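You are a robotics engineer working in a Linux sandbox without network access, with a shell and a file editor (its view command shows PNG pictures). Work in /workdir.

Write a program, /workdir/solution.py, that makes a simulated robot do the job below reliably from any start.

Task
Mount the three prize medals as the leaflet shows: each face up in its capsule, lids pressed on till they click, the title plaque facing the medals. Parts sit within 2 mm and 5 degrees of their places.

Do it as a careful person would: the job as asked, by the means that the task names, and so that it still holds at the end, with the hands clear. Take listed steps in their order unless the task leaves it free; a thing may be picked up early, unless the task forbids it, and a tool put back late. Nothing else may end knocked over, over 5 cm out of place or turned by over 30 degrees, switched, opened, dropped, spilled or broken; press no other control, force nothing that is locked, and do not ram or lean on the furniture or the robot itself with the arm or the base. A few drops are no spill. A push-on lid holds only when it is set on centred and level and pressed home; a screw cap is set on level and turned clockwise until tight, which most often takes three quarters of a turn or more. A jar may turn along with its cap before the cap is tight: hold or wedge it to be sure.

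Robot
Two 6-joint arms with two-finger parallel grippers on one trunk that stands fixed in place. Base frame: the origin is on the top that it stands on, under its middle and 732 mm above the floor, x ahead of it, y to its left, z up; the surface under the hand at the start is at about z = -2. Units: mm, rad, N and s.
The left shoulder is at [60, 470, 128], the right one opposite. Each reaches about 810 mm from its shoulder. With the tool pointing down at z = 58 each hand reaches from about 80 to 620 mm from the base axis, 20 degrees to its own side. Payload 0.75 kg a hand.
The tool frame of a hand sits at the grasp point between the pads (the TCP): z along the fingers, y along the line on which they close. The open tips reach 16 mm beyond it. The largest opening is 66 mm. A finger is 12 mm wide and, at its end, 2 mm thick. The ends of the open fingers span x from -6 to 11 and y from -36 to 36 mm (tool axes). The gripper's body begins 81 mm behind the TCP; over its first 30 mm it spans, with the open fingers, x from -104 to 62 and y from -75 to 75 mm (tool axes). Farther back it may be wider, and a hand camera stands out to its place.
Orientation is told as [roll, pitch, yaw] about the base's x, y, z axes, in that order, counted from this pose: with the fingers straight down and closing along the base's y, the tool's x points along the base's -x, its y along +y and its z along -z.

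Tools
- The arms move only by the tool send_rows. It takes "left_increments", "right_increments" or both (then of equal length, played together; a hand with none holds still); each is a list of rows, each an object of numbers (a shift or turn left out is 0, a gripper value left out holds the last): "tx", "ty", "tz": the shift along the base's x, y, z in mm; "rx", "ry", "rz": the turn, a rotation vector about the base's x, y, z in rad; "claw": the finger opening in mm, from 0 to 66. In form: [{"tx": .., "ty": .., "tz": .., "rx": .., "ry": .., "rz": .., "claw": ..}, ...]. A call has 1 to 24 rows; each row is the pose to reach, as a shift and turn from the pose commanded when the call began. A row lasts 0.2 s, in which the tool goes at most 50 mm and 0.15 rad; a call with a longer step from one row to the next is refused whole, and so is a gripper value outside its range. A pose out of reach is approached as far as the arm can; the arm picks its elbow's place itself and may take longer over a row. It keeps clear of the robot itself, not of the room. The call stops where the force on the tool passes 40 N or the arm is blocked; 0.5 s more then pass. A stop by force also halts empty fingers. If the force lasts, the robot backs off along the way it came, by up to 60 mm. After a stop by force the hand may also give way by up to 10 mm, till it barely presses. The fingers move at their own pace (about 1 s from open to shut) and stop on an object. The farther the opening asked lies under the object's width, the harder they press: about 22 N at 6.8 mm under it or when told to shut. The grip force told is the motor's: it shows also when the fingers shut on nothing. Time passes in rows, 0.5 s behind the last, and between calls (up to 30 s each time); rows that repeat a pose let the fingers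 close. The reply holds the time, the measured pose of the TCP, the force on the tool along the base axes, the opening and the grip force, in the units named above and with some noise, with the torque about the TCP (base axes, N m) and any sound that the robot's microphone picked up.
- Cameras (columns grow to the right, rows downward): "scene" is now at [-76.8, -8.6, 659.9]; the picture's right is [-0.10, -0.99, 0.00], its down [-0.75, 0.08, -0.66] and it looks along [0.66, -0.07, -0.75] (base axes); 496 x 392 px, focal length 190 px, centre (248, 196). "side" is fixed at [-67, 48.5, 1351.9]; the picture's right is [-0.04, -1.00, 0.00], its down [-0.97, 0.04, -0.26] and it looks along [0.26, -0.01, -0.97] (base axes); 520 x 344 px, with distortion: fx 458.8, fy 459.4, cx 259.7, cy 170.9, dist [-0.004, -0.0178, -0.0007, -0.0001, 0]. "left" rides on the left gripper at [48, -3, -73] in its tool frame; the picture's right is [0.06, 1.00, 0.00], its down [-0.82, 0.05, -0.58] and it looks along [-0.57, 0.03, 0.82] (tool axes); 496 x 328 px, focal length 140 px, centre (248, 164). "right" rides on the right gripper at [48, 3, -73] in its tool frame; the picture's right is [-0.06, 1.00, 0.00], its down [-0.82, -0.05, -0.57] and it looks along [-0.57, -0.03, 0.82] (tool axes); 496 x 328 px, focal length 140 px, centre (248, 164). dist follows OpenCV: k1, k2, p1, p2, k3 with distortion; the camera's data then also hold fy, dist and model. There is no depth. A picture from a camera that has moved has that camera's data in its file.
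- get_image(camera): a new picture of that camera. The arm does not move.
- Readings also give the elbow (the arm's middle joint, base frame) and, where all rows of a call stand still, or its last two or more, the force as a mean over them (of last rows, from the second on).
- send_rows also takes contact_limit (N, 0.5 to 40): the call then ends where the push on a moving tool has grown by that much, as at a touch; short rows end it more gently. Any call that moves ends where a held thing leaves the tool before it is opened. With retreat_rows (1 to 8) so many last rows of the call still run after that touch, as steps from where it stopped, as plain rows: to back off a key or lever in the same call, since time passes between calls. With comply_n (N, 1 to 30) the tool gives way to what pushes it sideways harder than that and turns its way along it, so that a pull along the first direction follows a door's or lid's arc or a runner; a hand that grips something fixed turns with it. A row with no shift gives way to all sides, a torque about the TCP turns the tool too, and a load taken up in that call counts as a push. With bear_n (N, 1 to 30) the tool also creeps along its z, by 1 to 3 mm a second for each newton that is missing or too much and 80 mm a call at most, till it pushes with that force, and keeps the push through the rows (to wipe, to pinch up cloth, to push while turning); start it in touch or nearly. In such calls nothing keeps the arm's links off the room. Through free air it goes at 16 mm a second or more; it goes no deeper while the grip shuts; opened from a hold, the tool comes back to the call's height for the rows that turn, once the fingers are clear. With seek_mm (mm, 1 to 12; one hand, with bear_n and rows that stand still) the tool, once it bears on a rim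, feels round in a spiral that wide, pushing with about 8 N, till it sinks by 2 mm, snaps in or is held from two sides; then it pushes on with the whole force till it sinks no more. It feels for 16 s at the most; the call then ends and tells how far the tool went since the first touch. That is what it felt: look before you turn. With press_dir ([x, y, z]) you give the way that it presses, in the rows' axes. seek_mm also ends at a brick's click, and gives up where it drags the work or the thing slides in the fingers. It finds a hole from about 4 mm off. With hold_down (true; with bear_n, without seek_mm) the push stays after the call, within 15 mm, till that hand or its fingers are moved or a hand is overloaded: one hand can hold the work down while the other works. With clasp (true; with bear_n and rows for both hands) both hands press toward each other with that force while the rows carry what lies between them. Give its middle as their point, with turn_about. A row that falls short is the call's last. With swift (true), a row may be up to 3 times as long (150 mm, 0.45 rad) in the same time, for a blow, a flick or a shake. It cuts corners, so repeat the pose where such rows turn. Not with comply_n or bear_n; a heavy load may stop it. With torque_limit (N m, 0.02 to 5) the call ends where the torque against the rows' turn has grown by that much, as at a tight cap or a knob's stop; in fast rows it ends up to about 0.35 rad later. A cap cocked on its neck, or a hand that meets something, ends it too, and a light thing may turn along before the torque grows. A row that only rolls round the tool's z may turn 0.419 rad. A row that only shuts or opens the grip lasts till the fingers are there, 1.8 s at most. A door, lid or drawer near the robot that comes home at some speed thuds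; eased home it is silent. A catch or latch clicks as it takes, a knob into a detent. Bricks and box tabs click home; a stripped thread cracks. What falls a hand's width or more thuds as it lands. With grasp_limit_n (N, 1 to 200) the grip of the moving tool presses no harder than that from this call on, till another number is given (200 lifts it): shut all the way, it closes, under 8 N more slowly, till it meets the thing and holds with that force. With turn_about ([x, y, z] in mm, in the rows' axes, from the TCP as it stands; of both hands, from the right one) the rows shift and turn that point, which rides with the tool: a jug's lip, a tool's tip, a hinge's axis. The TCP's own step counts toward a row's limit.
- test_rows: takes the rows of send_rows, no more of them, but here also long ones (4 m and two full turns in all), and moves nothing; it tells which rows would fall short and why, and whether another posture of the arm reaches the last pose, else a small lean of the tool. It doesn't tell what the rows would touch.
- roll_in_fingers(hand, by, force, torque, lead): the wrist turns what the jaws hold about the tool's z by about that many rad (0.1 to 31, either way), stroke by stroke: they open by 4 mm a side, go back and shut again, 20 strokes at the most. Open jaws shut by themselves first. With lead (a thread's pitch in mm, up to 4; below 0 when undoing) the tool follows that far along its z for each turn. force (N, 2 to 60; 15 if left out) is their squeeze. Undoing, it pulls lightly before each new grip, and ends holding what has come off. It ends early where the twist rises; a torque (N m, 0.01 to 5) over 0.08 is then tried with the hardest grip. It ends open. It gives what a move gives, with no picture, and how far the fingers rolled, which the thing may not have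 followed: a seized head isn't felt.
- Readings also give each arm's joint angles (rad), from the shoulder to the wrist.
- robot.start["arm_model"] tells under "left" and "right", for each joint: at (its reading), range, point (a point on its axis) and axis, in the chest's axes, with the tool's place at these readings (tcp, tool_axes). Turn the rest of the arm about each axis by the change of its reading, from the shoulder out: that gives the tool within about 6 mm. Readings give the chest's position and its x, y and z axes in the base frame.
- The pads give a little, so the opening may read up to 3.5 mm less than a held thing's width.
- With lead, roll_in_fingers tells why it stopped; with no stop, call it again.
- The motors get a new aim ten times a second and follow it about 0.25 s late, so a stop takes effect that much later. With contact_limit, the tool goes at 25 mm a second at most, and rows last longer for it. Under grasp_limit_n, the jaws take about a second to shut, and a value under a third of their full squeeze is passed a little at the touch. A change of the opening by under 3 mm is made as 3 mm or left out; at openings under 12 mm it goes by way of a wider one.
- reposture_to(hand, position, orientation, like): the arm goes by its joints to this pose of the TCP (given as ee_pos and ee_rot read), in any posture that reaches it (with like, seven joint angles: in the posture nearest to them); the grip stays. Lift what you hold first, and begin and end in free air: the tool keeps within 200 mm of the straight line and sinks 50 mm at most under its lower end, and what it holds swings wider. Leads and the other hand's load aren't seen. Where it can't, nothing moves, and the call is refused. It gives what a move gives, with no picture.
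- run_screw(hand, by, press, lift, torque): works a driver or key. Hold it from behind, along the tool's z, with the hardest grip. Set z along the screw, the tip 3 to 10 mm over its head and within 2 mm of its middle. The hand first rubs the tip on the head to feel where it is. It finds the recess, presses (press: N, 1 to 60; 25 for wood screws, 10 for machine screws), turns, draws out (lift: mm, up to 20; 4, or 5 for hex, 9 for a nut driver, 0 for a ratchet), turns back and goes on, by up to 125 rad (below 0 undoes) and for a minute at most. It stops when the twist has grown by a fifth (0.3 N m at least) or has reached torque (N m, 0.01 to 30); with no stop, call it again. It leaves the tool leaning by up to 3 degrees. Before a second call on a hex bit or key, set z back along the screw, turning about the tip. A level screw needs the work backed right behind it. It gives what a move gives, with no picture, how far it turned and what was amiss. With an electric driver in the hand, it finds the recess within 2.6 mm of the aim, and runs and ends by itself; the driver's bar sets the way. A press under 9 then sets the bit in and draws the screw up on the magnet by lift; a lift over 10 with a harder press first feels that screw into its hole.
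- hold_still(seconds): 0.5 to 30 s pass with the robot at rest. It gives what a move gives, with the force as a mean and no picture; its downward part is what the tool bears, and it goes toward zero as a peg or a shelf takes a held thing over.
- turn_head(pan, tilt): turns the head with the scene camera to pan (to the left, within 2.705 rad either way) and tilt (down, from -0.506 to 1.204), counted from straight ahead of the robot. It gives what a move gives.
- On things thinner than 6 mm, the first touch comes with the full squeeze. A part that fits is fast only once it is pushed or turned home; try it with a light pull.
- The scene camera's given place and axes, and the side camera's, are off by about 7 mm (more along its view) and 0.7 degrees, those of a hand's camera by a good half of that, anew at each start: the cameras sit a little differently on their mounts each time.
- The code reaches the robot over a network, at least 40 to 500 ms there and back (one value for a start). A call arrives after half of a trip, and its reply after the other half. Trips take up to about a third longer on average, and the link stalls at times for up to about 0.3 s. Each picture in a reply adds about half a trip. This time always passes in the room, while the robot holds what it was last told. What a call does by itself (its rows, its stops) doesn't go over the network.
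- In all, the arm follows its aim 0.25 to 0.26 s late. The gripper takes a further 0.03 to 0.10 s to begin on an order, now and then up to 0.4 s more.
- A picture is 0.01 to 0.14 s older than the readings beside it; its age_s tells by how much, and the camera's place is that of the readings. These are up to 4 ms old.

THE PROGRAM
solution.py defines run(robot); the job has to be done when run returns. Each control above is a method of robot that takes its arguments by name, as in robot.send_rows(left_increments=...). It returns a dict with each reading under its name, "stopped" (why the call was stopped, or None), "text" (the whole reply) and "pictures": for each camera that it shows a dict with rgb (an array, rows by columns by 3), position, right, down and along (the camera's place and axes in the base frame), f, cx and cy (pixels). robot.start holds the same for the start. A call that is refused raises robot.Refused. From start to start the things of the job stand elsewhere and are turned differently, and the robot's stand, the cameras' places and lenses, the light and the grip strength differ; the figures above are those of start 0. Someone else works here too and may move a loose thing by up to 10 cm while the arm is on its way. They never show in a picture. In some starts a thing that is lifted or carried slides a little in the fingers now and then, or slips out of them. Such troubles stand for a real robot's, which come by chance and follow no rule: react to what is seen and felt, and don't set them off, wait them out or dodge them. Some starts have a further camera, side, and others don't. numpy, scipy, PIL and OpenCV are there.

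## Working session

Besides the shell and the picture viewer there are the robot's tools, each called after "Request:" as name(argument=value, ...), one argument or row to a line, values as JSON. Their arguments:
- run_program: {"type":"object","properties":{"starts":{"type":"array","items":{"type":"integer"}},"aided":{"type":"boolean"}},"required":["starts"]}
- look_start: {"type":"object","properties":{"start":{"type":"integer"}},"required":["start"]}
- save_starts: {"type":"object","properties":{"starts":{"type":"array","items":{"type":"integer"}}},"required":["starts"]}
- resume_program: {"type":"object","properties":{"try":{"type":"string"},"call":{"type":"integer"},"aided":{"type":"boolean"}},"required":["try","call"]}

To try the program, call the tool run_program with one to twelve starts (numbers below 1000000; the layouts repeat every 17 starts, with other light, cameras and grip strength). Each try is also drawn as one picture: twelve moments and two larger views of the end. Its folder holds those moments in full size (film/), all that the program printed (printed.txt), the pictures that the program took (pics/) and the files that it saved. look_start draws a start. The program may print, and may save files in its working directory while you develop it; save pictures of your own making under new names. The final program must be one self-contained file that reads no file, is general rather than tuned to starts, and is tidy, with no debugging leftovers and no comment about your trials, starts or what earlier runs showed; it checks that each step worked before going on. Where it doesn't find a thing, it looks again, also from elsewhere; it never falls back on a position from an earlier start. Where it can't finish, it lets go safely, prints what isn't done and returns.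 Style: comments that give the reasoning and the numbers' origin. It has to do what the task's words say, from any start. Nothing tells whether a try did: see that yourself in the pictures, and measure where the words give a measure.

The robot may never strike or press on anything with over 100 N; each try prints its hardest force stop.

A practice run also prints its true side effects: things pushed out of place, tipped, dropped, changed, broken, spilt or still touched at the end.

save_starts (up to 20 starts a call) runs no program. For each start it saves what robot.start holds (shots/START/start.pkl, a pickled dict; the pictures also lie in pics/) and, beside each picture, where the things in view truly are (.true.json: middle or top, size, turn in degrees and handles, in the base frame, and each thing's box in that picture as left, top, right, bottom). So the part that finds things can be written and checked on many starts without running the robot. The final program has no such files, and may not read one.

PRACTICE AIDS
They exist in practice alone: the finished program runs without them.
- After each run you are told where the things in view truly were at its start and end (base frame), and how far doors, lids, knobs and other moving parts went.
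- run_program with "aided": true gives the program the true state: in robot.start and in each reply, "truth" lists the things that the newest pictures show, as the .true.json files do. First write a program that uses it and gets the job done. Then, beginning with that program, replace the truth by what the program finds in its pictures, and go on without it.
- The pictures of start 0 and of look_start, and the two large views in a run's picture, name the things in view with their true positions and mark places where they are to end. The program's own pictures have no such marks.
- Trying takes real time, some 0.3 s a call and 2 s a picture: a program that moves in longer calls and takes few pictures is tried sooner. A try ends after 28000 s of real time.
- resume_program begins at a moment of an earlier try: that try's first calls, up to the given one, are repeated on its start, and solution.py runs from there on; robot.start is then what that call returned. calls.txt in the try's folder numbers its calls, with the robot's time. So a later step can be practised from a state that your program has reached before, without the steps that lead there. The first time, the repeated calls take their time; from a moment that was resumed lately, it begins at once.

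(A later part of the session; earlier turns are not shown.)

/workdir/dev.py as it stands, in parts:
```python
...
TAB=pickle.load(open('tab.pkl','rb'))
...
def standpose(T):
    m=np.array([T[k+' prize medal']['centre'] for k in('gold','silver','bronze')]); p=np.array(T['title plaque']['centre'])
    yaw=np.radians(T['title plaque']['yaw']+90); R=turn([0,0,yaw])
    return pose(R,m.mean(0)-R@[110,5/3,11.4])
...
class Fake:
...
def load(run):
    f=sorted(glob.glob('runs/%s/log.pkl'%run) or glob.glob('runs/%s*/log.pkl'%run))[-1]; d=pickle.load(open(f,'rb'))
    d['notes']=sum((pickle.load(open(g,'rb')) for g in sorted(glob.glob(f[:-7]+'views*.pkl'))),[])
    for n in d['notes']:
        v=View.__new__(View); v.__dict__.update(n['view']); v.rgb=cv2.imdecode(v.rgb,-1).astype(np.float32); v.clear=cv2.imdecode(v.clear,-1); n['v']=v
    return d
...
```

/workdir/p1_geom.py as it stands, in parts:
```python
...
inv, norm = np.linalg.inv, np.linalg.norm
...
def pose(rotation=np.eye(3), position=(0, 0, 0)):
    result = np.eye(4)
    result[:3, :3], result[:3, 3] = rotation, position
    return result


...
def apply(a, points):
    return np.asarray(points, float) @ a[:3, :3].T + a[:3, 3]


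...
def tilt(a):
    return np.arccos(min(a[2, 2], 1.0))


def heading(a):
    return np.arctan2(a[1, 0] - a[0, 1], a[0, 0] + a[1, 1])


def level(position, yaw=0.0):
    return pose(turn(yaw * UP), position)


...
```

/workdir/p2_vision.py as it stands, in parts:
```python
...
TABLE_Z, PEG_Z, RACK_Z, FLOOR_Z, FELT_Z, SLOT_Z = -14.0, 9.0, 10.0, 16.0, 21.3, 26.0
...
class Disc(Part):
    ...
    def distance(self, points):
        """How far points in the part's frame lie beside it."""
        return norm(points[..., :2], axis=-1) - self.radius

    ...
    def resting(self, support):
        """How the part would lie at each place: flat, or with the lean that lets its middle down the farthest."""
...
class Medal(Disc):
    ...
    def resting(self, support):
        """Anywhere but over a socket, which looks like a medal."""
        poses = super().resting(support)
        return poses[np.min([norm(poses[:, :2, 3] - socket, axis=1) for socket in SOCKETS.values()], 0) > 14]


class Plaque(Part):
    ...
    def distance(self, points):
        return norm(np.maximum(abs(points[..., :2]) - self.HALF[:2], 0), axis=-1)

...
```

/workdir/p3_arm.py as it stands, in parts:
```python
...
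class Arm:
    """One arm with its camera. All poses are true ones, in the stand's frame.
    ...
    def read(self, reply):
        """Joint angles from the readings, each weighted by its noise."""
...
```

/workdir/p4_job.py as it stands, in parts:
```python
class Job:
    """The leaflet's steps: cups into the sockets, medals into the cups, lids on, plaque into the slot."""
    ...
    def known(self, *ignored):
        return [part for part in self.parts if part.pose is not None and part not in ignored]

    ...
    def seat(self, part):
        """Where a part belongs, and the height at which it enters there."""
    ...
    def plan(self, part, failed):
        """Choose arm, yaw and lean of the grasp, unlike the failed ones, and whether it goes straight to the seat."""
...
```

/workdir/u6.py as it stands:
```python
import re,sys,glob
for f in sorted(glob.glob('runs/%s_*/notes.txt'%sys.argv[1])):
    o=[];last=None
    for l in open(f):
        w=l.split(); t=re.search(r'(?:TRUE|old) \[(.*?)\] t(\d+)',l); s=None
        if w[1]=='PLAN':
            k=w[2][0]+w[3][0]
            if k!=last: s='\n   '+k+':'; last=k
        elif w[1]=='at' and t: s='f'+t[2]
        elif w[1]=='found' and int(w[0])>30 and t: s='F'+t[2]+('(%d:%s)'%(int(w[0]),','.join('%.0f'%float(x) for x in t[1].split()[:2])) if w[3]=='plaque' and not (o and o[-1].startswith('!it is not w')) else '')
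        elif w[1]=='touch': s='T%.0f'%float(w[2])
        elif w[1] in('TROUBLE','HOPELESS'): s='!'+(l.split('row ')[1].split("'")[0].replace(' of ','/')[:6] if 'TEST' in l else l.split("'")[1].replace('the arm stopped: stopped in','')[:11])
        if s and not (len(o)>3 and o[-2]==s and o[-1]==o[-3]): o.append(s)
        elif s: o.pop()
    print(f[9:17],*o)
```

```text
truly, at the start (base frame, mm): small capsule cup middle [229.0, 273.0, 13.0], turned 105.0 degrees; bronze prize medal middle [366.0, 5.0, 16.0], turned -94.0 degrees; large capsule cup middle [316.0, 286.0, 13.0], turned -2.0 degrees; gold prize medal middle [360.0, -85.0, 16.0], turned -94.0 degrees; medium capsule cup middle [458.0, 245.0, 7.0], turned 172.0 degrees; silver prize medal middle [372.0, 100.0, 16.0], turned -94.0 degrees; title plaque middle [402.0, 218.0, 20.0], turned -94.0 degrees; small capsule lid middle [359.0, -220.0, 9.0], turned 61.0 degrees; large capsule lid middle [226.0, -302.0, 7.0], turned 83.0 degrees; medium capsule lid middle [158.0, -167.0, 6.0], turned 179.0 degrees; medal stand middle [256.0, 12.0, 17.0], turned -94.0 degrees; medal board middle [301.0, 9.0, 2.0], turned -94.0 degrees; library seal press lever middle [301.0, 585.0, 123.0], turned to -0.0 degrees (shut 0.0, open 26.0); sleeve heat sealer bar middle [597.0, 336.0, 87.0], turned to -0.0 degrees (shut 0.0, open 24.0); medal leaflet middle [556.0, -55.0, 123.0], turned -97.0 degrees; library seal press seal die middle [328.0, 584.0, 49.0], slid to -0.0 (shut 0.0, open 16.0)
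truly, at the end (base frame, mm): small capsule cup middle [250.0, 89.0, 29.0], turned 90.0 degrees; bronze prize medal middle [250.0, 89.0, 34.0], turned -92.0 degrees; large capsule cup middle [246.0, 14.0, 29.0], turned -24.0 degrees; gold prize medal middle [246.0, 14.0, 34.0], turned -94.0 degrees; medium capsule cup middle [241.0, -65.0, 29.0], turned 99.0 degrees; silver prize medal middle [241.0, -64.0, 34.0], turned -95.0 degrees; title plaque middle [294.0, 10.0, 36.0], turned -94.0 degrees; small capsule lid middle [250.0, 89.0, 35.0], turned 91.0 degrees; large capsule lid middle [246.0, 14.0, 35.0], turned 177.0 degrees; medium capsule lid middle [241.0, -65.0, 35.0], turned 127.0 degrees; library seal press lever middle [301.0, 585.0, 123.0], turned to -0.0 degrees (shut 0.0, open 26.0); numbering press knob middle [250.0, -564.0, 65.0], turned to -0.0 degrees (shut 0.0, open 18.0); library seal press seal die middle [328.0, 584.0, 49.0], slid to -0.0 (shut 0.0, open 16.0); postage printer print key middle [529.0, -371.0, 120.0], slid to -0.0 (shut 0.0, open 3.0); numbering press middle [254.0, -564.0, 33.0], turned -94.0 degrees; library seal press middle [328.0, 584.0, 40.0], turned -94.0 degrees
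truly, parts that move: library seal press lever turns from 0 (shut) to 26 (open) degrees: -0 at the start, -0 to -0 on the way, -0 at the end; sleeve heat sealer bar turns from 0 (shut) to 24 (open) degrees: -0 at the start, -0 to -0 on the way, -0 at the end; library seal press seal die slides from 0 (shut) to 16 (open) mm: -0 at the start, -0 to -0 on the way, -0 at the end; numbering press knob turns from 0 (shut) to 18 (open) degrees: -0 at the start, -0 to -0 on the way, -0 at the end; postage printer print key slides from 0 (shut) to 3 (open) mm: -0 at the start, -0 to -0 on the way, -0 at the end; desk right top drawer slides from 0 (shut) to 360 (open) mm: 0 at the start, 0 to 0 on the way, 0 at the end
All three medals and the plaque are mounted.

start 275: the program ran to its end; ended at 724 s after 431 calls; force stops 0; side effects: none; picture: runs/043_start275/film.png
truly, at the start (base frame, mm): small capsule cup middle [418.0, 278.0, 9.0], turned 48.0 degrees; bronze prize medal middle [366.0, 32.0, 18.0], turned -85.0 degrees; large capsule cup middle [298.0, 247.0, 15.0], turned 95.0 degrees; gold prize medal middle [373.0, -58.0, 18.0], turned -85.0 degrees; medium capsule cup middle [326.0, 335.0, 15.0], turned -46.0 degrees; silver prize medal middle [358.0, 127.0, 18.0], turned -85.0 degrees; title plaque middle [371.0, 248.0, 23.0], turned -85.0 degrees; small capsule lid middle [411.0, -169.0, 11.0], turned -179.0 degrees; large capsule lid middle [215.0, -286.0, 8.0], turned 76.0 degrees; medium capsule lid middle [311.0, -292.0, 8.0], turned 14.0 degrees; medal stand middle [256.0, 23.0, 20.0], turned -85.0 degrees; medal board middle [301.0, 27.0, 5.0], turned -85.0 degrees; sleeve heat sealer bar middle [547.0, 393.0, 89.0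], turned to -0.0 degrees (shut 0.0, open 24.0); sleeve heat sealer middle [536.0, 392.0, 31.0], turned -85.0 degrees; medal leaflet middle [573.0, 33.0, 125.0], turned -82.0 degrees; library seal press lever middle [219.0, 597.0, 125.0], turned to -0.0 degrees (shut 0.0, open 26.0)
truly, at the end (base frame, mm): small capsule cup middle [240.0, 98.0, 31.0], turned -10.0 degrees; bronze prize medal middle [240.0, 99.0, 37.0], turned -87.0 degrees; large capsule cup middle [246.0, 23.0, 31.0], turned 73.0 degrees; gold prize medal middle [245.0, 23.0, 37.0], turned -84.0 degrees; medium capsule cup middle [251.0, -55.0, 31.0], turned -86.0 degrees; silver prize medal middle [251.0, -56.0, 37.0], turned -84.0 degrees; title plaque middle [294.0, 27.0, 39.0], turned -85.0 degrees; small capsule lid middle [240.0, 98.0, 38.0], turned -162.0 degrees; large capsule lid middle [246.0, 23.0, 38.0], turned 96.0 degrees; medium capsule lid middle [251.0, -55.0, 38.0], turned 117.0 degrees; library seal press lever middle [219.0, 597.0, 125.0], turned to -0.0 degrees (shut 0.0, open 26.0); numbering press knob middle [332.0, -548.0, 68.0], turned to -0.0 degrees (shut 0.0, open 18.0); library seal press seal die middle [246.0, 599.0, 51.0], slid to -0.0 (shut 0.0, open 16.0); numbering press middle [336.0, -547.0, 36.0], turned -85.0 degrees; library seal press middle [246.0, 599.0, 43.0], turned -85.0 degrees; sleeve heat sealer bar middle [547.0, 393.0, 89.0], turned to -0.0 degrees (shut 0.0, open 24.0)
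truly, parts that move: sleeve heat sealer bar turns from 0 (shut) to 24 (open) degrees: -0 at the start, -0 to -0 on the way, -0 at the end; library seal press lever turns from 0 (shut) to 26 (open) degrees: -0 at the start, -0 to -0 on the way, -0 at the end; library seal press seal die slides from 0 (shut) to 16 (open) mm: -0 at the start, -0 to -0 on the way, -0 at the end; numbering press knob turns from 0 (shut) to 18 (open) degrees: -0 at the start, -0 to -0 on the way, -0 at the end; postage printer print key slides from 0 (shut) to 3 (open) mm: -0 at the start, -0 to -0 on the way, -0 at the end; desk right top drawer slides from 0 (shut) to 360 (open) mm: 66.8 at the start, 66.8 to 66.8 on the way, 66.8 at the end
All three medals and the plaque are mounted.
```

```bash
cd /workdir; python3 res.py 043; python3 u6.py 043 | grep -E "start|!|F" | head -70
```

```text
start264 413c l z16/27/26 t0/0/0 y+1 | s z16/27/26 t0/0/0 y+0 | m z16/27/26 t0/0/0 y+1 | P z15 t0 y+0
start265 426c l z16/27/27 t0/0/0 y+0 | s z16/27/27 t0/0/0 y+2 | m z16/27/27 t0/0/0 y+1 | P z15 t0 y+0
start266 388c l z16/27/26 t0/0/0 y+1 | s z16/27/26 t0/0/0 y+0 | m z16/27/26 t0/0/0 y-1 | P z15 t0 y+1
start267 430c l z16/27/26 t0/0/0 y+0 | s z16/27/26 t0/0/0 y+0 | m z16/27/26 t0/0/0 y+1 | P z15 t0 y+0
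start268 403c l z16/27/26 t0/0/0 y+0 | s z16/27/26 t0/0/0 y+0 | m z16/27/26 t0/0/0 y-1 | P z15 t0 y+0
       210 TROUBLE large lid it is not where it was')
start269 408c l z16/27/26 t0/0/0 y+0 | s z16/27/26 t0/0/0 y+1 | m z16/27/26 t0/0/0 y+1 | P z15 t0 y+0
start270 570c l z16/28/27 t0/0/0 y-1 | s z16/28/27 t0/0/0 y+0 | m z16/28/27 t0/0/0 y+0 | P z16 t0 y+0
       169 TROUBLE medium cup it is not where it was')
start271 428c l z16/28/27 t0/0/0 y+1 | s z16/28/27 t0/0/0 y-2 | m z16/28/27 t0/0/0 y+1 | P z16 t0 y+0
start272 390c l z16/28/27 t0/0/0 y+1 | s z16/28/27 t0/0/0 y+2 | m z16/28/27 t0/0/0 y+0 | P z16 t0 y+0
start273 505c l z16/28/27 t0/0/0 y+1 | s z16/28/27 t0/0/0 y+0 | m z16/28/27 t0/0/0 y-1 | P z16 t0 y+0
       35 TROUBLE large cup row 5 (left hand): the held thing left the tool; the commanded pose is now the 
       243 TROUBLE medium medal row 5 (right hand): the held thing left the tool; the commanded pose is now
start274 551c l z16/27/26 t0/0/0 y+0 | s z16/27/26 t0/0/0 y+2 | m z16/27/26 t0/0/0 y-1 | P z15 t0 y+0
       161 TROUBLE large medal row 13 (right hand): the held thing left the tool; the commanded pose is now
       206 TROUBLE large medal row 2 (right hand): the held thing left the tool; the commanded pose is now 
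start275 431c l z16/28/27 t0/0/0 y+1 | s z16/28/27 t0/0/0 y-2 | m z16/28/27 t0/0/0 y+1 | P z16 t0 y+0
start264 
start265 
start266 
start267 
start268 
   ll: !it is not w F0 T-0 
start269 
start270 
   lc: F44 
   mc: !it is not w F0 T0 
start271 
start272 
start273 
   lc: ! row 5 (lef F0 T1 
   mm: ! row 5 (rig F20 T-1 
start274 
   lm: ! row 13 (ri T-6 F10 ! row 2 (rig T-1 
start275 
```

```bash
cd /workdir && cat lf.py | head -30; ls -la v | head -30; ls runs/043_start271/pics | head -20; ls runs/043_start271/film
```

```text
exec(open('dev.py').read())
import json
best=[]
for f in glob.glob('runs/034_start191/pics/*.png'):
    j=json.load(open(f[:-3]+'json'))
    if 'side' in f: continue
    v=View(dict(j,rgb=cv2.imread(f)[...,::-1]))
    c=np.array([586,-49,131.]); R=turn([0,0,np.radians(-5)]); up=R@np.array([np.sin(.35),0,np.cos(.35)]); rt=R@np.array([0,-1,0.])
    c=c-R@[50,0,0]
    A,B=np.meshgrid(np.arange(-230,230,.6),np.arange(160,-160,-.6)); P=c+A[...,None]*rt+B[...,None]*up
    px=v.project(P); im=np.clip(v.sample(px,order=cv2.INTER_CUBIC),0,255); s=v.sees(px)
    vis=(s&(im.mean(2)>120)).mean(); res=norm(px[266,400]-px[266,380])
    best.append((vis*min(res,12),f,(im*s[...,None]).astype(np.uint8)))
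    best.sort(key=lambda b:-b[0]); best=best[:4]
print([b[:2] for b in best])
cv2.imwrite('v/a.png',np.vstack([np.hstack([b[2] for b in best[i:i+2]]) for i in (0,2)])[...,::-1])
total 12484
drwxr-xr-x 2 agent agent    4096 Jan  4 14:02 .
drwxr-xr-x 9 agent agent    4096 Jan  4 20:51 ..
-rw-r--r-- 1 agent agent  491726 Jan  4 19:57 a.png
-rw-r--r-- 1 agent agent  470903 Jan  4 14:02 a1.png
-rw-r--r-- 1 agent agent  348859 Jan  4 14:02 a2.png
-rw-r--r-- 1 agent agent  326416 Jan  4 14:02 a3.png
-rw-r--r-- 1 agent agent 1231024 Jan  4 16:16 b.png
-rw-r--r-- 1 agent agent  918193 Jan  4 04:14 c.png
-rw-r--r-- 1 agent agent 1252426 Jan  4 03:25 d.png
-rw-r--r-- 1 agent agent 1540150 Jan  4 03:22 scene0.png
-rw-r--r-- 1 agent agent 2737689 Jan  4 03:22 scenes.png
-rw-r--r-- 1 agent agent 1198207 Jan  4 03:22 side0.png
-rw-r--r-- 1 agent agent 2234863 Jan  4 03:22 sides.png
000_left.json
000_left.png
000_right.json
000_right.png
000_scene.json
000_scene.png
000_side.json
000_side.png
003_scene.json
003_scene.png
005_left.json
005_left.png
008_left.json
008_left.png
011_left.json
011_left.png
013_left.json
013_left.png
016_left.json
016_left.png
00_0s.png
01_25s.png
02_81s.png
03_105s.png
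04_136s.png
05_197s.png
06_245s.png
07_349s.png
08_436s.png
09_543s.png
10_752s.png
11_833s.png
```

View /workdir/runs/043_start271/film.png

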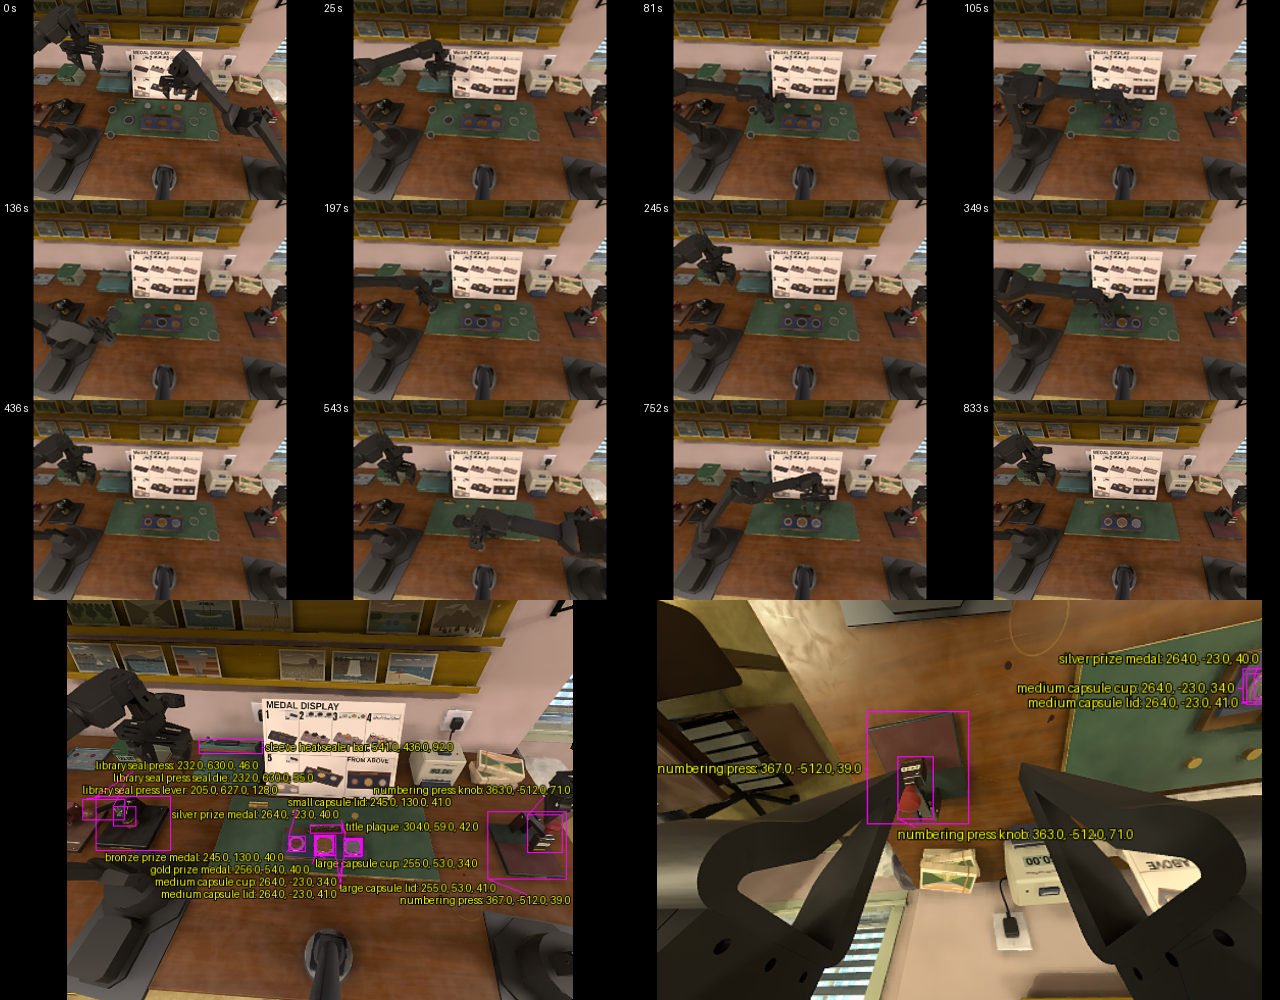

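```bash
cd /workdir && sed -e 's/034_start191/043_start271/' -e 's/\[586,-49,131.\]/[551,84,128.]/' -e 's/radians(-5)/radians(8)/' lf.py > lf2.py && python3 lf2.py
```

```text
[(np.float64(3.0336069677476174), 'runs/043_start271/pics/003_scene.png'), (np.float64(2.9013139975180455), 'runs/043_start271/pics/153_right.png'), (np.float64(2.843273699460209), 'runs/043_start271/pics/031_right.png'), (np.float64(2.8311676896708318), 'runs/043_start271/pics/188_left.png')]
```

View /workdir/v/a.png

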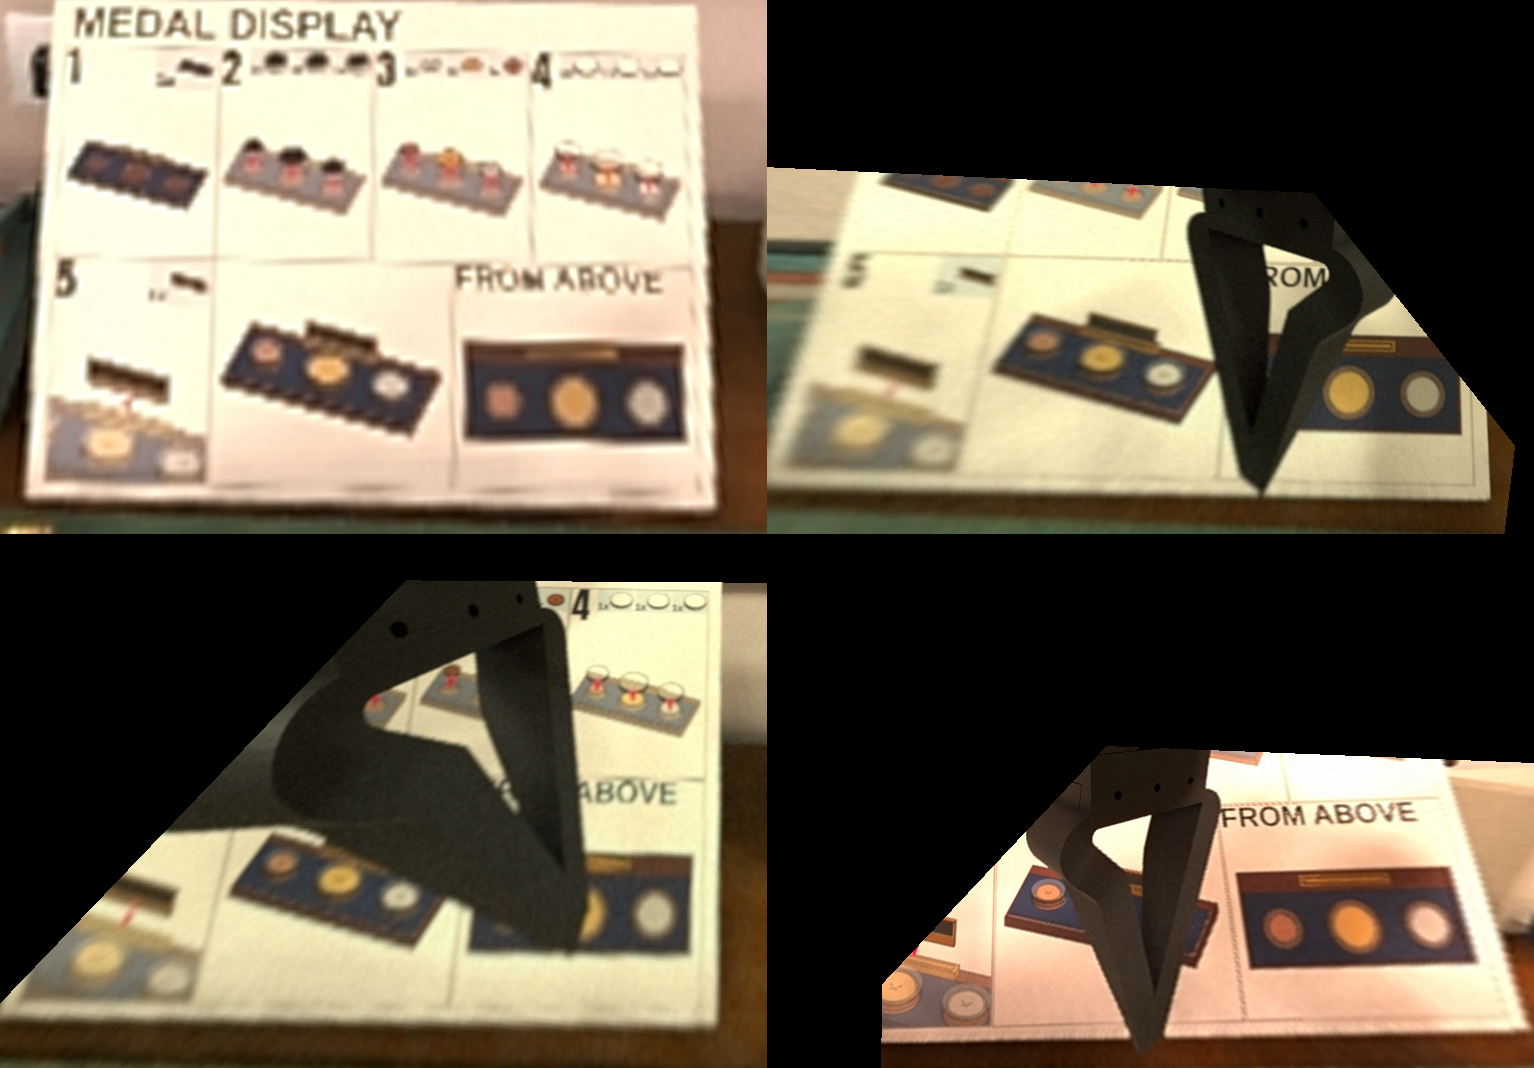

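```bash
cd /workdir && cat dev.py | head -70; wc -l t.py t[2-9].py; head -40 t.py; for i in 2 3 4 5 6 7 8 9; do echo "== t$i"; head -4 t$i.py | cut -c1-160; done
```

```text
import pickle,glob,sys
for f in ('p1_geom.py','p2_vision.py'): exec(open(f).read())
from mont import mont
from scipy.optimize import least_squares
np.set_printoptions(precision=2,suppress=True,linewidth=170)
TAB=pickle.load(open('tab.pkl','rb'))
def rpose(r,h): return pose(Rotation.from_euler('xyz',r[h+'_ee_rot']).as_matrix()@DOWN,r[h+'_ee_pos'])
def layout(f): return TAB[int(f.split('start')[1].split('/')[0])%17]
def standpose(T):
    m=np.array([T[k+' prize medal']['centre'] for k in('gold','silver','bronze')]); p=np.array(T['title plaque']['centre'])
    yaw=np.radians(T['title plaque']['yaw']+90); R=turn([0,0,yaw])
    return pose(R,m.mean(0)-R@[110,5/3,11.4])
def draw(view,sets,box=None,k=3):
    im=view.rgb.astype(np.uint8); x0,y0,x1,y1=box or (0,0,496,328)
    im=cv2.warpAffine(im,np.array([[k,0,(-x0+.5)*k-.5],[0,k,(-y0+.5)*k-.5]],float),(int((x1-x0)*k),int((y1-y0)*k)),flags=cv2.INTER_CUBIC)
    for uv,c in zip(sets,[(255,255,0),(0,255,255),(255,0,255),(255,0,0)]*9):
        for u in uv:
            if abs(u).max()<2e3: cv2.circle(im,tuple(np.round(((u-[x0,y0]+.5)*k-.5)*16).astype(int).tolist()),14,c,-1,cv2.LINE_AA,4)
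    return im
exec(open('p3_arm.py').read())
class Fake:
    def __init__(s,start): s.start=start
def loadcal():
    O={}
    for k,V in pickle.load(open('cal.pkl','rb')).items():
        O[k]=[]
        for d in V:
            v=View.__new__(View); v.__dict__.update(d); v.rgb=v.rgb.astype(np.float32); O[k].append(v)
    return O
def crop(v,p,sets=(),half=42,size=380):
    u=v.project(np.array(p,float)); return draw(v,sets,(u[0]-half,u[1]-half,u[0]+half,u[1]+half),size/2/half)[:size-1,:size-1]
def rect(v,o,a,b,na,nb,k=8,grid=10):
    A,B=np.meshgrid(np.arange(na*k)/k,np.arange(nb*k)/k); P=np.array(o)+A[...,None]*np.array(a)+B[...,None]*np.array(b)
    return np.clip(v.sample(v.project(P),order=cv2.INTER_CUBIC),0,255)
def load(run):
    f=sorted(glob.glob('runs/%s/log.pkl'%run) or glob.glob('runs/%s*/log.pkl'%run))[-1]; d=pickle.load(open(f,'rb'))
    d['notes']=sum((pickle.load(open(g,'rb')) for g in sorted(glob.glob(f[:-7]+'views*.pkl'))),[])
    for n in d['notes']:
        v=View.__new__(View); v.__dict__.update(n['view']); v.rgb=cv2.imdecode(v.rgb,-1).astype(np.float32); v.clear=cv2.imdecode(v.clear,-1); n['v']=v
    return d
def note(*a): print(*['%.2f' % x if isinstance(x, float) else x for x in a])
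def keep(*a,**k): pass
def rim(part, placed, view): return apply(placed, part.outline(apply(inv(placed), view.camera[:3, 3]), placed)[:, :3])
def versus(job,part,placed=None): return [(part.pose if placed is None else placed)[:3,3]]
exec(open('p4_job.py').read())
def tname(p): return 'title plaque' if p.kind=='plaque' else dict(small='bronze',medium='silver',large='gold')[p.size]+' prize medal' if p.kind=='medal' else f'{p.size} capsule {p.kind}'.replace('capsule capsule', 'capsule cup')
def mkpart(name): return Plaque() if 'plaque' in name else Medal(name.split()[0]) if 'medal' in name else Disc(*name.split()[::-1])
def true_pos(n,part,P): return apply(inv(n['S']),n['truth'][tname(part)]['centre'])-P[:3,2]*(8.5 if part.kind == 'capsule' else part.height / 2)
import json
def pics(run,cam):
    return [dict(json.load(open(f[:-3]+'json')),rgb=cv2.imread(f)[...,::-1]) for f in sorted(glob.glob('runs/%s/pics/*%s.png'%(run,cam)))]
def calviews(run,side):
    d=pickle.load(open('runs/%s/log.pkl'%run,'rb')); arm=Arm(Fake(d['start']),side)
    arm.base=inv(find_stand(View(pics(run,'scene')[1]))[0]); V=[]; q=arm.rest
    for p in pics(run,side)[1:6]:
        v=View(p); v.q=q=arm.model.inverse(v.camera@inv(arm.nominal_mount),q); v.width=66; V.append(v)
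    return arm,V
def plq(tags):
    for f in sorted(glob.glob('keep/plq*.pkl')):
        for n in pickle.load(open(f,'rb')):
            if n['tag'] in tags:
                v=View.__new__(View); v.__dict__.update(n['view']); v.rgb=cv2.imdecode(v.rgb,-1).astype(np.float32); v.clear=cv2.imdecode(v.clear,-1); n['v']=v; yield n
  23 t.py
  13 t2.py
   8 t3.py
   8 t4.py
   9 t5.py
  11 t6.py
  27 t7.py
  15 t8.py
  26 t9.py
 140 total
exec(open('dev.py').read())
import time
def tn(p): return 'title plaque' if p.kind=='plaque' else dict(small='bronze',medium='silver',large='gold')[p.size]+' prize medal' if p.kind=='medal' else f'{p.size} capsule {p.kind}'
_note=note; Arm.keeps_clear=lambda s,t:True
for L in (map(int,sys.argv[1:]) if sys.argv[1:] else range(17)):
    s=pickle.load(open('shots/%d/start.pkl'%L,'rb')); J=Job(Fake(s)); T=TAB[L]; Si=inv(standpose(T)); note=lambda *a:None
    for a in J.arms: a.base=Si
    J.parts=[p for p in J.parts if p.kind!='capsule']
    for p in J.parts:
        t=T[tn(p)]; c=apply(Si,t['centre']); P=level(c-UP*p.height/2)
        if t['tilt']>3:
            q=c*[1,1,0]; w=unit(q-np.array([np.clip(q[0],-60,150),np.clip(q[1],-290,290),0])); R=turn(np.cross(UP,w)*np.radians(t['tilt'])); P=pose(R,c-R[:,2]*p.height/2)
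        p.pose=P
    o=[]; t0=time.time()
    for p in J.parts:
        for k in range(3):
            got=[]; note=lambda *a:got.append(a)
            try: arm,yaw,lean,direct=J.plan(p,[])
            except Hopeless as e: o.append('FAIL '+p.name); break
            g=got[0]; o.append('%s%s:%s%.0f/%.0f%s(%.1f)'%(p.size[0],p.kind[0],arm.side[0].upper(),wrap(g[5]/57.3)*57.3,lean*57.3,'' if direct else '>',g[2]))
            if direct: p.pose=level(J.seat(p)[0]); break
            p.pose=level((-128,0,TABLE_Z))
    print(L,' '.join(o),'%.0fs'%(time.time()-t0))
== t2
exec(open('dev.py').read())
np.set_printoptions(precision=1)
for run in sorted(glob.glob('runs/0*')):
    d=load(run[5:]); last=None
== t3
exec(open('dev.py').read())
np.set_printoptions(precision=1)
for s in range(4):
    d=load('019_start%d'%s); P=Plaque(); J=Job(Fake(d['start'])); V=[n['v'] for n in d['notes'] if n['tag']=='survey']
== t4
exec(open('dev.py').read())
import time
for r in sys.argv[1:]:
    d=load(r); J=Job(Fake(d['start'])); V=[n['v'] for n in d['notes'] if n['tag']=='survey']; n=[n for n in d['notes'] if n['S'] is not None][0]
== t5
exec(open('dev.py').read())
import time
for r in sorted(glob.glob('runs/02[01]*')):
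  for s in ('left','right'):
== t6
exec(open('dev.py').read())
import glob
for f in sorted(glob.glob('runs/02[34]_*')):
    try: d=load(f[5:])
== t7
exec(open('dev.py').read()); exec(open('p4_job.py').read())
Arm.keeps_clear=lambda s,t:True
seed=int(sys.argv[1]); rng=np.random.default_rng(seed); s=pickle.load(open('shots/0/start.pkl','rb'))
for it in range(int(sys.argv[2])):
== t8
# plaque detection over all logged runs
exec(open('dev.py').read())
for r in sorted(sum((glob.glob('runs/%s*/log.pkl'%a) for a in sys.argv[1:]),[])):
    r=r.split('/')[1]
== t9
# offline: all searches after slips/moves
exec(open('dev.py').read())
import re,time
if sys.argv[1]=='old':
```

```bash
cd /workdir && cat t7.py; python3 - <<'E'
exec(open('dev.py').read())
for L in range(17):
    T=TAB[L]; S=standpose(T); Si=inv(S)
    print(L,'stand %.0f %.0f %.0f'%(S[0,3],S[1,3],heading(S)*57.3),'|',' '.join('%s%s(%.0f,%.0f,t%d)'%(s[0],k[0],*apply(Si,T[f'{s} capsule {k}']['centre'])[:2],T[f'{s} capsule {k}']['tilt']) for k in('cup','lid') for s in('small','medium','large')))
E
```

```text
exec(open('dev.py').read()); exec(open('p4_job.py').read())
Arm.keeps_clear=lambda s,t:True
seed=int(sys.argv[1]); rng=np.random.default_rng(seed); s=pickle.load(open('shots/0/start.pkl','rb'))
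for it in range(int(sys.argv[2])):
    J=Job(Fake(s)); S=level((rng.uniform(232,296),rng.uniform(-98,98),10),np.radians(rng.uniform(-8,8)))
    for a in J.arms: a.base=inv(S)
    J.parts=[p for p in J.parts if p.kind!='capsule']
    for p in sorted(J.parts,key=lambda p:p.kind in('cup','lid')):
        if p.kind=='plaque': p.pose=level((133,215,0))
        elif p.kind=='medal': p.pose=level((110,dict(large=-90,small=0,medium=95)[p.size],9))
        else:
            while 1:
                c=np.array([rng.uniform(-112,185 if p.kind=='cup' else 150),rng.uniform(158,335 if p.kind=='cup' else 350)*(1 if p.kind=='cup' else -1),0])
                if all(o.distance(c-o.pose[:3,3])>p.radius+14 for o in J.known()): break
            p.pose=p.resting(c[None],J.support)[0]
    o=[]
    for p in J.parts:
        for k in range(3):
            got=[]; note=lambda *a:got.append(a); w='%s(%d,%d t%d)'%(p.name,*p.pose[:2,3],tilt(p.pose)*57.3)
            try: arm,yaw,lean,direct=J.plan(p,[])
            except Hopeless as e: o.append('FAIL '+w); p.pose=level(J.seat(p)[0]); break
            g=got[0]
            if g[2]>5.5: o.append('%s:%s%s %.1f'%(w,arm.side[0].upper(),'' if direct else '>',g[2]))
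            if direct: p.pose=level(J.seat(p)[0]); break
            p.pose=level((-128,0,TABLE_Z))
        else: o.append('LOOP '+w)
    print('%d,%d,%d'%(*S[:2,3],heading(S)*57.3),'; '.join(o),flush=True)
0 stand 274 14 -6 | sc(-55,278,t0) mc(13,284,t0) lc(-25,174,t0) sl(128,-194,t0) ml(-87,-178,t27) ll(-79,-325,t16)
1 stand 261 -64 -2 | sc(-98,272,t25) mc(-19,320,t29) lc(61,257,t0) sl(77,-167,t0) ml(-85,-180,t29) ll(-46,-321,t22)
2 stand 256 13 -4 | sc(-47,258,t0) mc(185,246,t23) lc(39,277,t0) sl(118,-225,t0) ml(-86,-186,t27) ll(-8,-316,t26)
3 stand 256 22 5 | sc(183,241,t32) mc(97,305,t0) lc(61,220,t0) sl(137,-204,t0) ml(27,-318,t26) ll(-68,-304,t16)
4 stand 273 -2 -1 | sc(170,221,t0) mc(50,270,t0) lc(23,191,t0) sl(135,-194,t0) ml(-97,-177,t20) ll(-3,-306,t0)
5 stand 290 -92 0 | sc(-58,289,t0) mc(125,298,t0) lc(-36,216,t0) sl(102,-250,t0) ml(-24,-174,t0) ll(-45,-278,t0)
6 stand 288 7 -5 | sc(-20,213,t0) mc(142,303,t0) lc(49,281,t0) sl(144,-199,t0) ml(-58,-169,t0) ll(4,-349,t0)
7 stand 268 60 4 | sc(2,289,t0) mc(-99,-71,t21) lc(-67,269,t0) sl(123,-220,t0) ml(78,-303,t0) ll(-112,-226,t0)
8 stand 287 -33 -7 | sc(-24,298,t0) mc(-100,277,t21) lc(61,299,t0) sl(111,-224,t0) ml(-10,-185,t0) ll(-41,-331,t16)
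9 stand 238 -86 1 | sc(-50,284,t0) mc(50,281,t0) lc(-3,197,t0) sl(115,-163,t0) ml(53,-289,t0) ll(-34,-328,t18)
10 stand 262 80 2 | sc(-3,307,t0) mc(71,329,t22) lc(-46,165,t0) sl(98,-189,t0) ml(-84,-180,t30) ll(-31,-299,t0)
11 stand 266 3 -6 | sc(-75,301,t0) mc(84,300,t0) lc(-21,222,t0) sl(118,-223,t0) ml(-25,-172,t0) ll(-97,-273,t17)
12 stand 243 -61 -5 | sc(-91,327,t0) mc(65,229,t0) lc(45,317,t29) sl(103,-238,t0) ml(11,-166,t0) ll(-75,-276,t0)
13 stand 250 49 -3 | sc(-2,304,t0) mc(76,279,t0) lc(34,207,t0) sl(50,-182,t0) ml(-24,-172,t0) ll(-10,-296,t0)
14 stand 238 -57 -7 | sc(-96,263,t28) mc(115,303,t0) lc(5,169,t0) sl(73,-174,t0) ml(73,-254,t0) ll(-74,-209,t0)
15 stand 241 -60 -6 | sc(125,318,t44) mc(55,243,t0) lc(22,158,t0) sl(104,-181,t0) ml(114,-295,t0) ll(-63,-292,t12)
16 stand 265 55 7 | sc(-87,269,t42) mc(67,303,t0) lc(3,190,t0) sl(96,-245,t0) ml(23,-183,t0) ll(-56,-278,t0)
```

```bash
cd /workdir && cat > t7.py <<'E'
exec(open('dev.py').read())
Arm.keeps_clear=lambda s,t:True
seed=int(sys.argv[1]); rng=np.random.default_rng(seed); s=pickle.load(open('shots/0/start.pkl','rb'))
REST={}
for it in range(int(sys.argv[2])):
    J=Job(Fake(s)); S=level((rng.uniform(232,296),rng.uniform(-98,98),10),np.radians(rng.uniform(-8,8)))
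    for a in J.arms: a.base=inv(S)
    J.parts=[p for p in J.parts if p.kind!='capsule']
    for p in sorted(J.parts,key=lambda p:p.kind in('cup','lid')):
        if p.kind=='plaque': p.pose=level((133,215,0))
        elif p.kind=='medal': p.pose=level((110,dict(large=-90,small=0,medium=95)[p.size],9)); p.face_down=False
        else:
            if p.name not in REST: REST[p.name]=p.resting(ground)
            while 1:
                c=np.array([rng.uniform(-112,185 if p.kind=='cup' else 150),rng.uniform(158,335 if p.kind=='cup' else 350)*(1 if p.kind=='cup' else -1),0])
                if all(o.distance(c-o.pose[:3,3])>p.radius+14 for o in J.known()): break
            R=REST[p.name]; p.pose=R[norm(R[:,:2,3]-c[:2],axis=1).argmin()]
    o=[]
    for p in J.parts:
        for k in range(3):
            got=[]; note=lambda *a:got.append(a); w='%s(%d,%d t%d)'%(p.name,*p.pose[:2,3],tilt(p.pose)*57.3)
            try: arm,yaw,lean,direct=J.plan(p,[])
            except (Hopeless,Trouble) as e: o.append('FAIL '+w); p.pose=level(J.seat(p)[0]); break
            g=got[0]
            if g[2]>5.5: o.append('%s:%s%s %.1f'%(w,arm.side[0].upper(),'' if direct else '>',g[2]))
            if direct: p.pose=level(J.seat(p)[0]); break
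            p.pose=level((-128,0,TABLE_Z))
        else: o.append('LOOP '+w)
    print('%d,%d,%d'%(*S[:2,3],heading(S)*57.3),'; '.join(o),flush=True)
E
(OMP_NUM_THREADS=1 timeout 550 python3 t7.py 11 60 > o1.txt 2>&1 &  OMP_NUM_THREADS=1 timeout 550 python3 t7.py 12 60 > o2.txt 2>&1; wait); cat o1.txt o2.txt | wc -l; cat o1.txt o2.txt | awk 'NF>1'
```

```text
67
```

```bash
cd /workdir && grep -h "not where it was" runs/0[234]*/notes.txt | awk '{print $3,$4}' | sort | uniq -c; grep -B6 -A8 "title plaque Trouble('it is not where" runs/042_start261/notes.txt | cut -c1-220; grep -B6 -A6 "title plaque Trouble('it is not where" runs/038_start202/notes.txt | cut -c1-220;  grep -B5 -A4 "not where" runs/043_start270/notes.txt | cut -c1-220
```

```text
      6 large cup
     12 large lid
     19 medium cup
     11 small cup
      2 small lid
      1 small medal
     49 title plaque
128   slid [-0.7  1.7 -4.2] of [-1.2  2.3 -0. ] F [ 2.6 -4.4  2. ]
130   sunk [ 0.2 -0.1  1.1] tips 26.06 F [ 3.2 -3.6  5.8] at [-10.2 -78.1  17.1] t5.3 TRUE [-10.9 -77.9  16.9] t3
136   verify 1.00 [-0.2  0.2 -0.2] at [-10.6 -77.8  15.8] t0.3 TRUE [-11.3 -77.2  15.9] t0 [(53, 57), (26, 27)]
136 PLAN title plaque 12.50 left yaw -84.77 lean 0.00 direct True
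138   free fit [185.8 292.6 -14. ] 0.08 0
138   measure 0 2 at [185.8 292.6 -14. ] t0.0 TRUE [133.4 215.4   0.4] t0 y0 [(0, 0), (58, 62)]
138 TROUBLE title plaque Trouble('it is not where it was')
148 found title plaque 0.27 0.95 at [131.8 214.2   0. ] t0.0 TRUE [133.4 215.4   0.4] t0 y0
148 PLAN title plaque 1.42 left yaw -89.35 lean 0.00 direct True
150   free fit [131.1 214.6   0. ] 0.38 0.80
150   measure 0.75 15 at [131.1 214.7   0. ] t0.0 TRUE [133.4 215.4   0.4] t0 y0 [(0, 0), (50, 50)]
153   free fit [131.6 214.5   0. ] 0.12 0.85
153   measure 0.85 17 at [131.6 214.5  -0. ] t0.0 TRUE [133.4 215.4   0.4] t0 y0 [(0, 0), (35, 35)]
155   pre [-0.3  0.   0. ] 0.65 err [ 0.6 -0.2  0.4] miss [ 1.8 -2.6  4.1 -3.4 -5.2  4.9] trim [ 1.3  4.8 -5.  -1.2  1.9 -0.3]
157   grip 3.20 jump [-0.1  0.6 -0.6]
440   turn 8.00 50.20 -0.76 at [-10.6 -79.1  16.1] t0.0 TRUE [-11.2 -78.   15.9] t0
446   verify 0.97 [ 0.2 -0.8  0.1] at [-10.2 -78.8  16.1] t0.6 TRUE [-10.2 -77.8  15.9] t0 [(65, 74), (35, 36)]
448   face right 0 0 0.80 0.58 at [-10.2 -78.9  27.8] t0.0 TRUE [-10.1 -78.9  27.9] t0 y0
448 PLAN title plaque 1.44 right yaw 95.24 lean 0.25 direct True
451   free fit [ 43.  106.7  -0. ] 0.02 0
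451   measure 0 5 at [ 43.2 106.7  -0. ] t0.0 TRUE [134.4 215.1   0.4] t0 y0 [(28, 28), (24, 27)]
451 TROUBLE title plaque Trouble('it is not where it was')
471 found title plaque 0.27 0.90 at [133.4 217.    0. ] t0.0 TRUE [134.4 215.1   0.4] t0 y0
471 PLAN title plaque 0.91 left yaw -89.75 lean 0.12 direct True
473   free fit [132.2 217.3   0. ] 0.28 1.00
473   measure 0.95 19 at [132.3 217.3   0. ] t0.0 TRUE [134.4 215.1   0.4] t0 y0 [(0, 0), (57, 58)]
476   free fit [132.5 217.3   0. ] 0.10 0.85
476   measure 0.85 17 at [132.5 217.1  -0. ] t0.0 TRUE [134.5 215.1   0.4] t0 y0 [(0, 0), (42, 42)]
163 PLAN medium cup 0.20 right yaw 89.03 lean 0.00 direct True
166   free fit [-129.1  101.1  -13.3] 1.55 1.00
166   measure 1.00 96 at [-129.   101.6  -14. ] t0.0 TRUE [-128.1  102.6  -14.1] t0 [(17, 20), (24, 25)]
169   free fit [-128.8  100.   -14.8] 2.83 0.10
169   measure 0.07 7 at [-128.6   98.3  -14.1] t0.0 TRUE [-163.5  180.3  -14.1] t0 [(2, 3), (15, 16)]
169 TROUBLE medium cup Trouble('it is not where it was')
172 found medium cup 0.31 1.00 at [-164.5  178.9  -14. ] t0.0 TRUE [-163.5  180.3  -14.1] t0
172 PLAN medium cup 1.20 left yaw -77.71 lean 0.00 direct False
175   free fit [-164.9  179.   -13.4] 1.40 1.00
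175   measure 1.00 96 at [-164.7  178.5  -14. ] t0.0 TRUE [-163.5  180.3  -14.1] t0 [(42, 55), (37, 42)]
```

```bash
cd /workdir && for r in runs/03[4678]_* runs/04[0123]_*; do echo "$(basename $r) $(grep -m1 'found title plaque' $r/notes.txt 2>/dev/null| cut -c1-100)"; done | awk '{print $1,$2,$6,$7,$9,$10,$11}' | sort -k3,3n | head -30; echo; for r in runs/03[48]_* runs/04[0123]_*; do grep -h ' found ' $r/notes.txt | head -10 | awk -v r=$(basename $r) '$1<30 && $5<0.235 {print r,$0}' | cut -c1-130; done | grep -v plaque | head -20; for r in runs/03[48]_* runs/04[0123]_*; do n=$(awk '$1<30 && $2=="found"' $r/notes.txt | wc -l); [ $n -ne 10 ] && echo $r $n; done
```

```text
038_start202 24 0.18 0.42 [ 39.8 106.4
042_start261 24 0.19 0.42 [184.6 292.5 -14.
036_start202 24 0.20 0.83 [133.1 215. 0.
038_start216 24 0.20 0.67 [134.4 215.1 0.
043_start270 24 0.20 0.55 [131.6 212.6 0.
037_start202 24 0.21 0.70 [132.4 217.8 0.
042_start257 24 0.22 0.58 [131.9 214.5 0.
034_start190 24 0.23 0.69 [131.6 213.1 0.
034_start189 24 0.24 0.67 [129.6 212.2 0.
040_start243 24 0.24 0.92 [132.9 214.7 0.
040_start247 24 0.24 0.85 [131. 214. 0.]
041_start253 24 0.24 0.75 [131.2 213.2 0.
041_start255 24 0.24 0.67 [132.3 216.6 0.
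043_start267 24 0.24 0.55 [129. 211.9 0.
043_start273 24 0.24 0.93 [131.8 214.5 0.
038_start214 24 0.25 0.80 [133.2 215.2 0.
038_start217 24 0.25 0.87 [131.8 214.8 0.
041_start248 24 0.25 0.75 [133. 216.9 0.
042_start256 24 0.25 0.53 [132.5 214.1 0.
042_start263 24 0.25 0.65 [132.9 213.9 0.
034_start192 24 0.26 0.75 [131.9 213.9 0.
034_start199 24 0.26 1.00 [131.6 214. 0.
037_start204 24 0.26 0.65 [132.6 214.9 0.
038_start218 24 0.26 1.00 [132.3 214.1 0.
040_start241 24 0.26 0.85 [131.4 213.5 0.
041_start249 24 0.26 0.90 [130.6 213.5 0.
034_start196 24 0.27 0.80 [132.1 213.9 0.
038_start209 24 0.27 0.77 [131.6 217. 0.
040_start246 24 0.27 0.85 [131.5 213.8 0.
041_start252 24 0.27 0.90 [131.3 213.6 0.

034_start188 24 found large lid 0.23 0.67 at [ -46.5 -318.    -2.8] t21.4 TRUE [ -46.2 -318.8   -2.8] t22
034_start190 24 found small cup 0.21 0.69 at [174.9 241.9  -3.2] t34.0 TRUE [177.9 240.7  -4.6] t32
034_start195 24 found medium cup 0.18 0.64 at [-96.7 277.4  -4.9] t19.6 TRUE [-96.8 277.   -6.6] t21
038_start212 24 found large lid 0.23 0.68 at [ -42.3 -329.4   -4.7] t14.9 TRUE [ -41.1 -330.1   -5.9] t16
040_start245 24 found large lid 0.19 0.68 at [-112.4 -224.8  -14. ] t0.0 TRUE [-112.1 -226.   -14.1] t0
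040_start246 24 found medium cup 0.22 0.55 at [-95.6 278.3  -7.9] t21.3 TRUE [-96.6 277.3  -6.5] t21
041_start252 24 found small cup 0.22 0.53 at [-90.2 263.5  -6.8] t27.8 TRUE [-92.1 263.   -6.1] t28
042_start262 24 found large lid 0.23 0.79 at [-113.2 -225.7  -14. ] t0.0 TRUE [-112.1 -226.   -14.1] t0
043_start269 24 found small cup 0.22 0.54 at [-90.3 264.8  -8.5] t27.4 TRUE [-92.1 263.1  -6.1] t28
043_start271 24 found large lid 0.20 0.75 at [ -56.6 -278.     0. ] t0.0 TRUE [ -55.9 -278.4   -0.1] t0
043_start272 24 found medium lid 0.20 0.74 at [ -86.4 -177.4   -2.5] t26.2 TRUE [ -84.8 -177.7   -2.6] t27
043_start273 24 found small cup 0.23 0.63 at [-92.3 272.5  -7.3] t25.4 TRUE [-93.6 272.   -6.3] t25
043_start273 24 found medium cup 0.19 0.62 at [-17.8 314.   -2.3] t34.1 TRUE [-18.9 315.1  -2.6] t29
043_start275 24 found large lid 0.23 0.63 at [ -66.5 -304.2   -2.5] t15.4 TRUE [ -66.3 -303.2   -2.9] t16
runs/034_start188 9
runs/034_start190 9
runs/038_start202 9
runs/038_start219 9
runs/041_start253 9
runs/041_start255 11
runs/043_start270 9
```

```bash
cd /workdir && for r in 034_start188 034_start190 038_start202 038_start219 041_start253 043_start270; do echo $r $(awk '$1<30 && $2=="found" {printf "%s%s ", substr($3,1,1), substr($4,1,1)}' runs/$r/notes.txt); awk '$1>=30 && $2=="found"' runs/$r/notes.txt | head -3 | cut -c1-130; done; python3 st.py 043 2>&1 | tail -20
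```

```text
034_start188 lc lm sm sl mm mc ml sc ll
396 found title plaque 0.32 0.95 at [132.4 214.3   0. ] t0.0 TRUE [132.8 214.9   0.4] t0 y0
034_start190 sl lc sm lm mc mm ml tp sc
252 found large lid 0.20 0.78 at [ -65.4 -302.7   -2.4] t15.7 TRUE [ -67.2 -303.2   -2.9] t16
038_start202 lc ml sl sm lm mc mm ll tp
99 found small cup 0.27 0.90 at [121.7 312.6   0.6] t44.8 TRUE [124.4 311.7  -1.6] t44
471 found title plaque 0.27 0.90 at [133.4 217.    0. ] t0.0 TRUE [134.4 215.1   0.4] t0 y0
038_start219 lc mc lm sl ml sm mm tp ll
103 found small cup 0.33 0.94 at [120.8 309.9   0.2] t45.1 TRUE [124.4 311.6  -1.6] t44
041_start253 lc lm mm sm sl ml mc ll tp
52 found large cup 0.38 1.00 at [ -20.1 -169.7    0. ] t0.0 TRUE [ -21.6 -168.6   -0.1] t180
98 found large cup 0.28 0.75 at [-9.6  1.3 18. ] t14.1 TRUE [-9.9  1.5 19.2] t173
567 found large cup 0.39 1.00 at [-20.3 167.6   0. ] t0.0 TRUE [-20.5 168.4  -0.1] t0
043_start270 lc sl mc ml sm lm mm ll tp
105 found small cup 0.26 0.68 at [121.2 310.3  -1.1] t45.0 TRUE [124.3 311.7  -1.6] t44
172 found medium cup 0.31 1.00 at [-164.5  178.9  -14. ] t0.0 TRUE [-163.5  180.3  -14.1] t0
```

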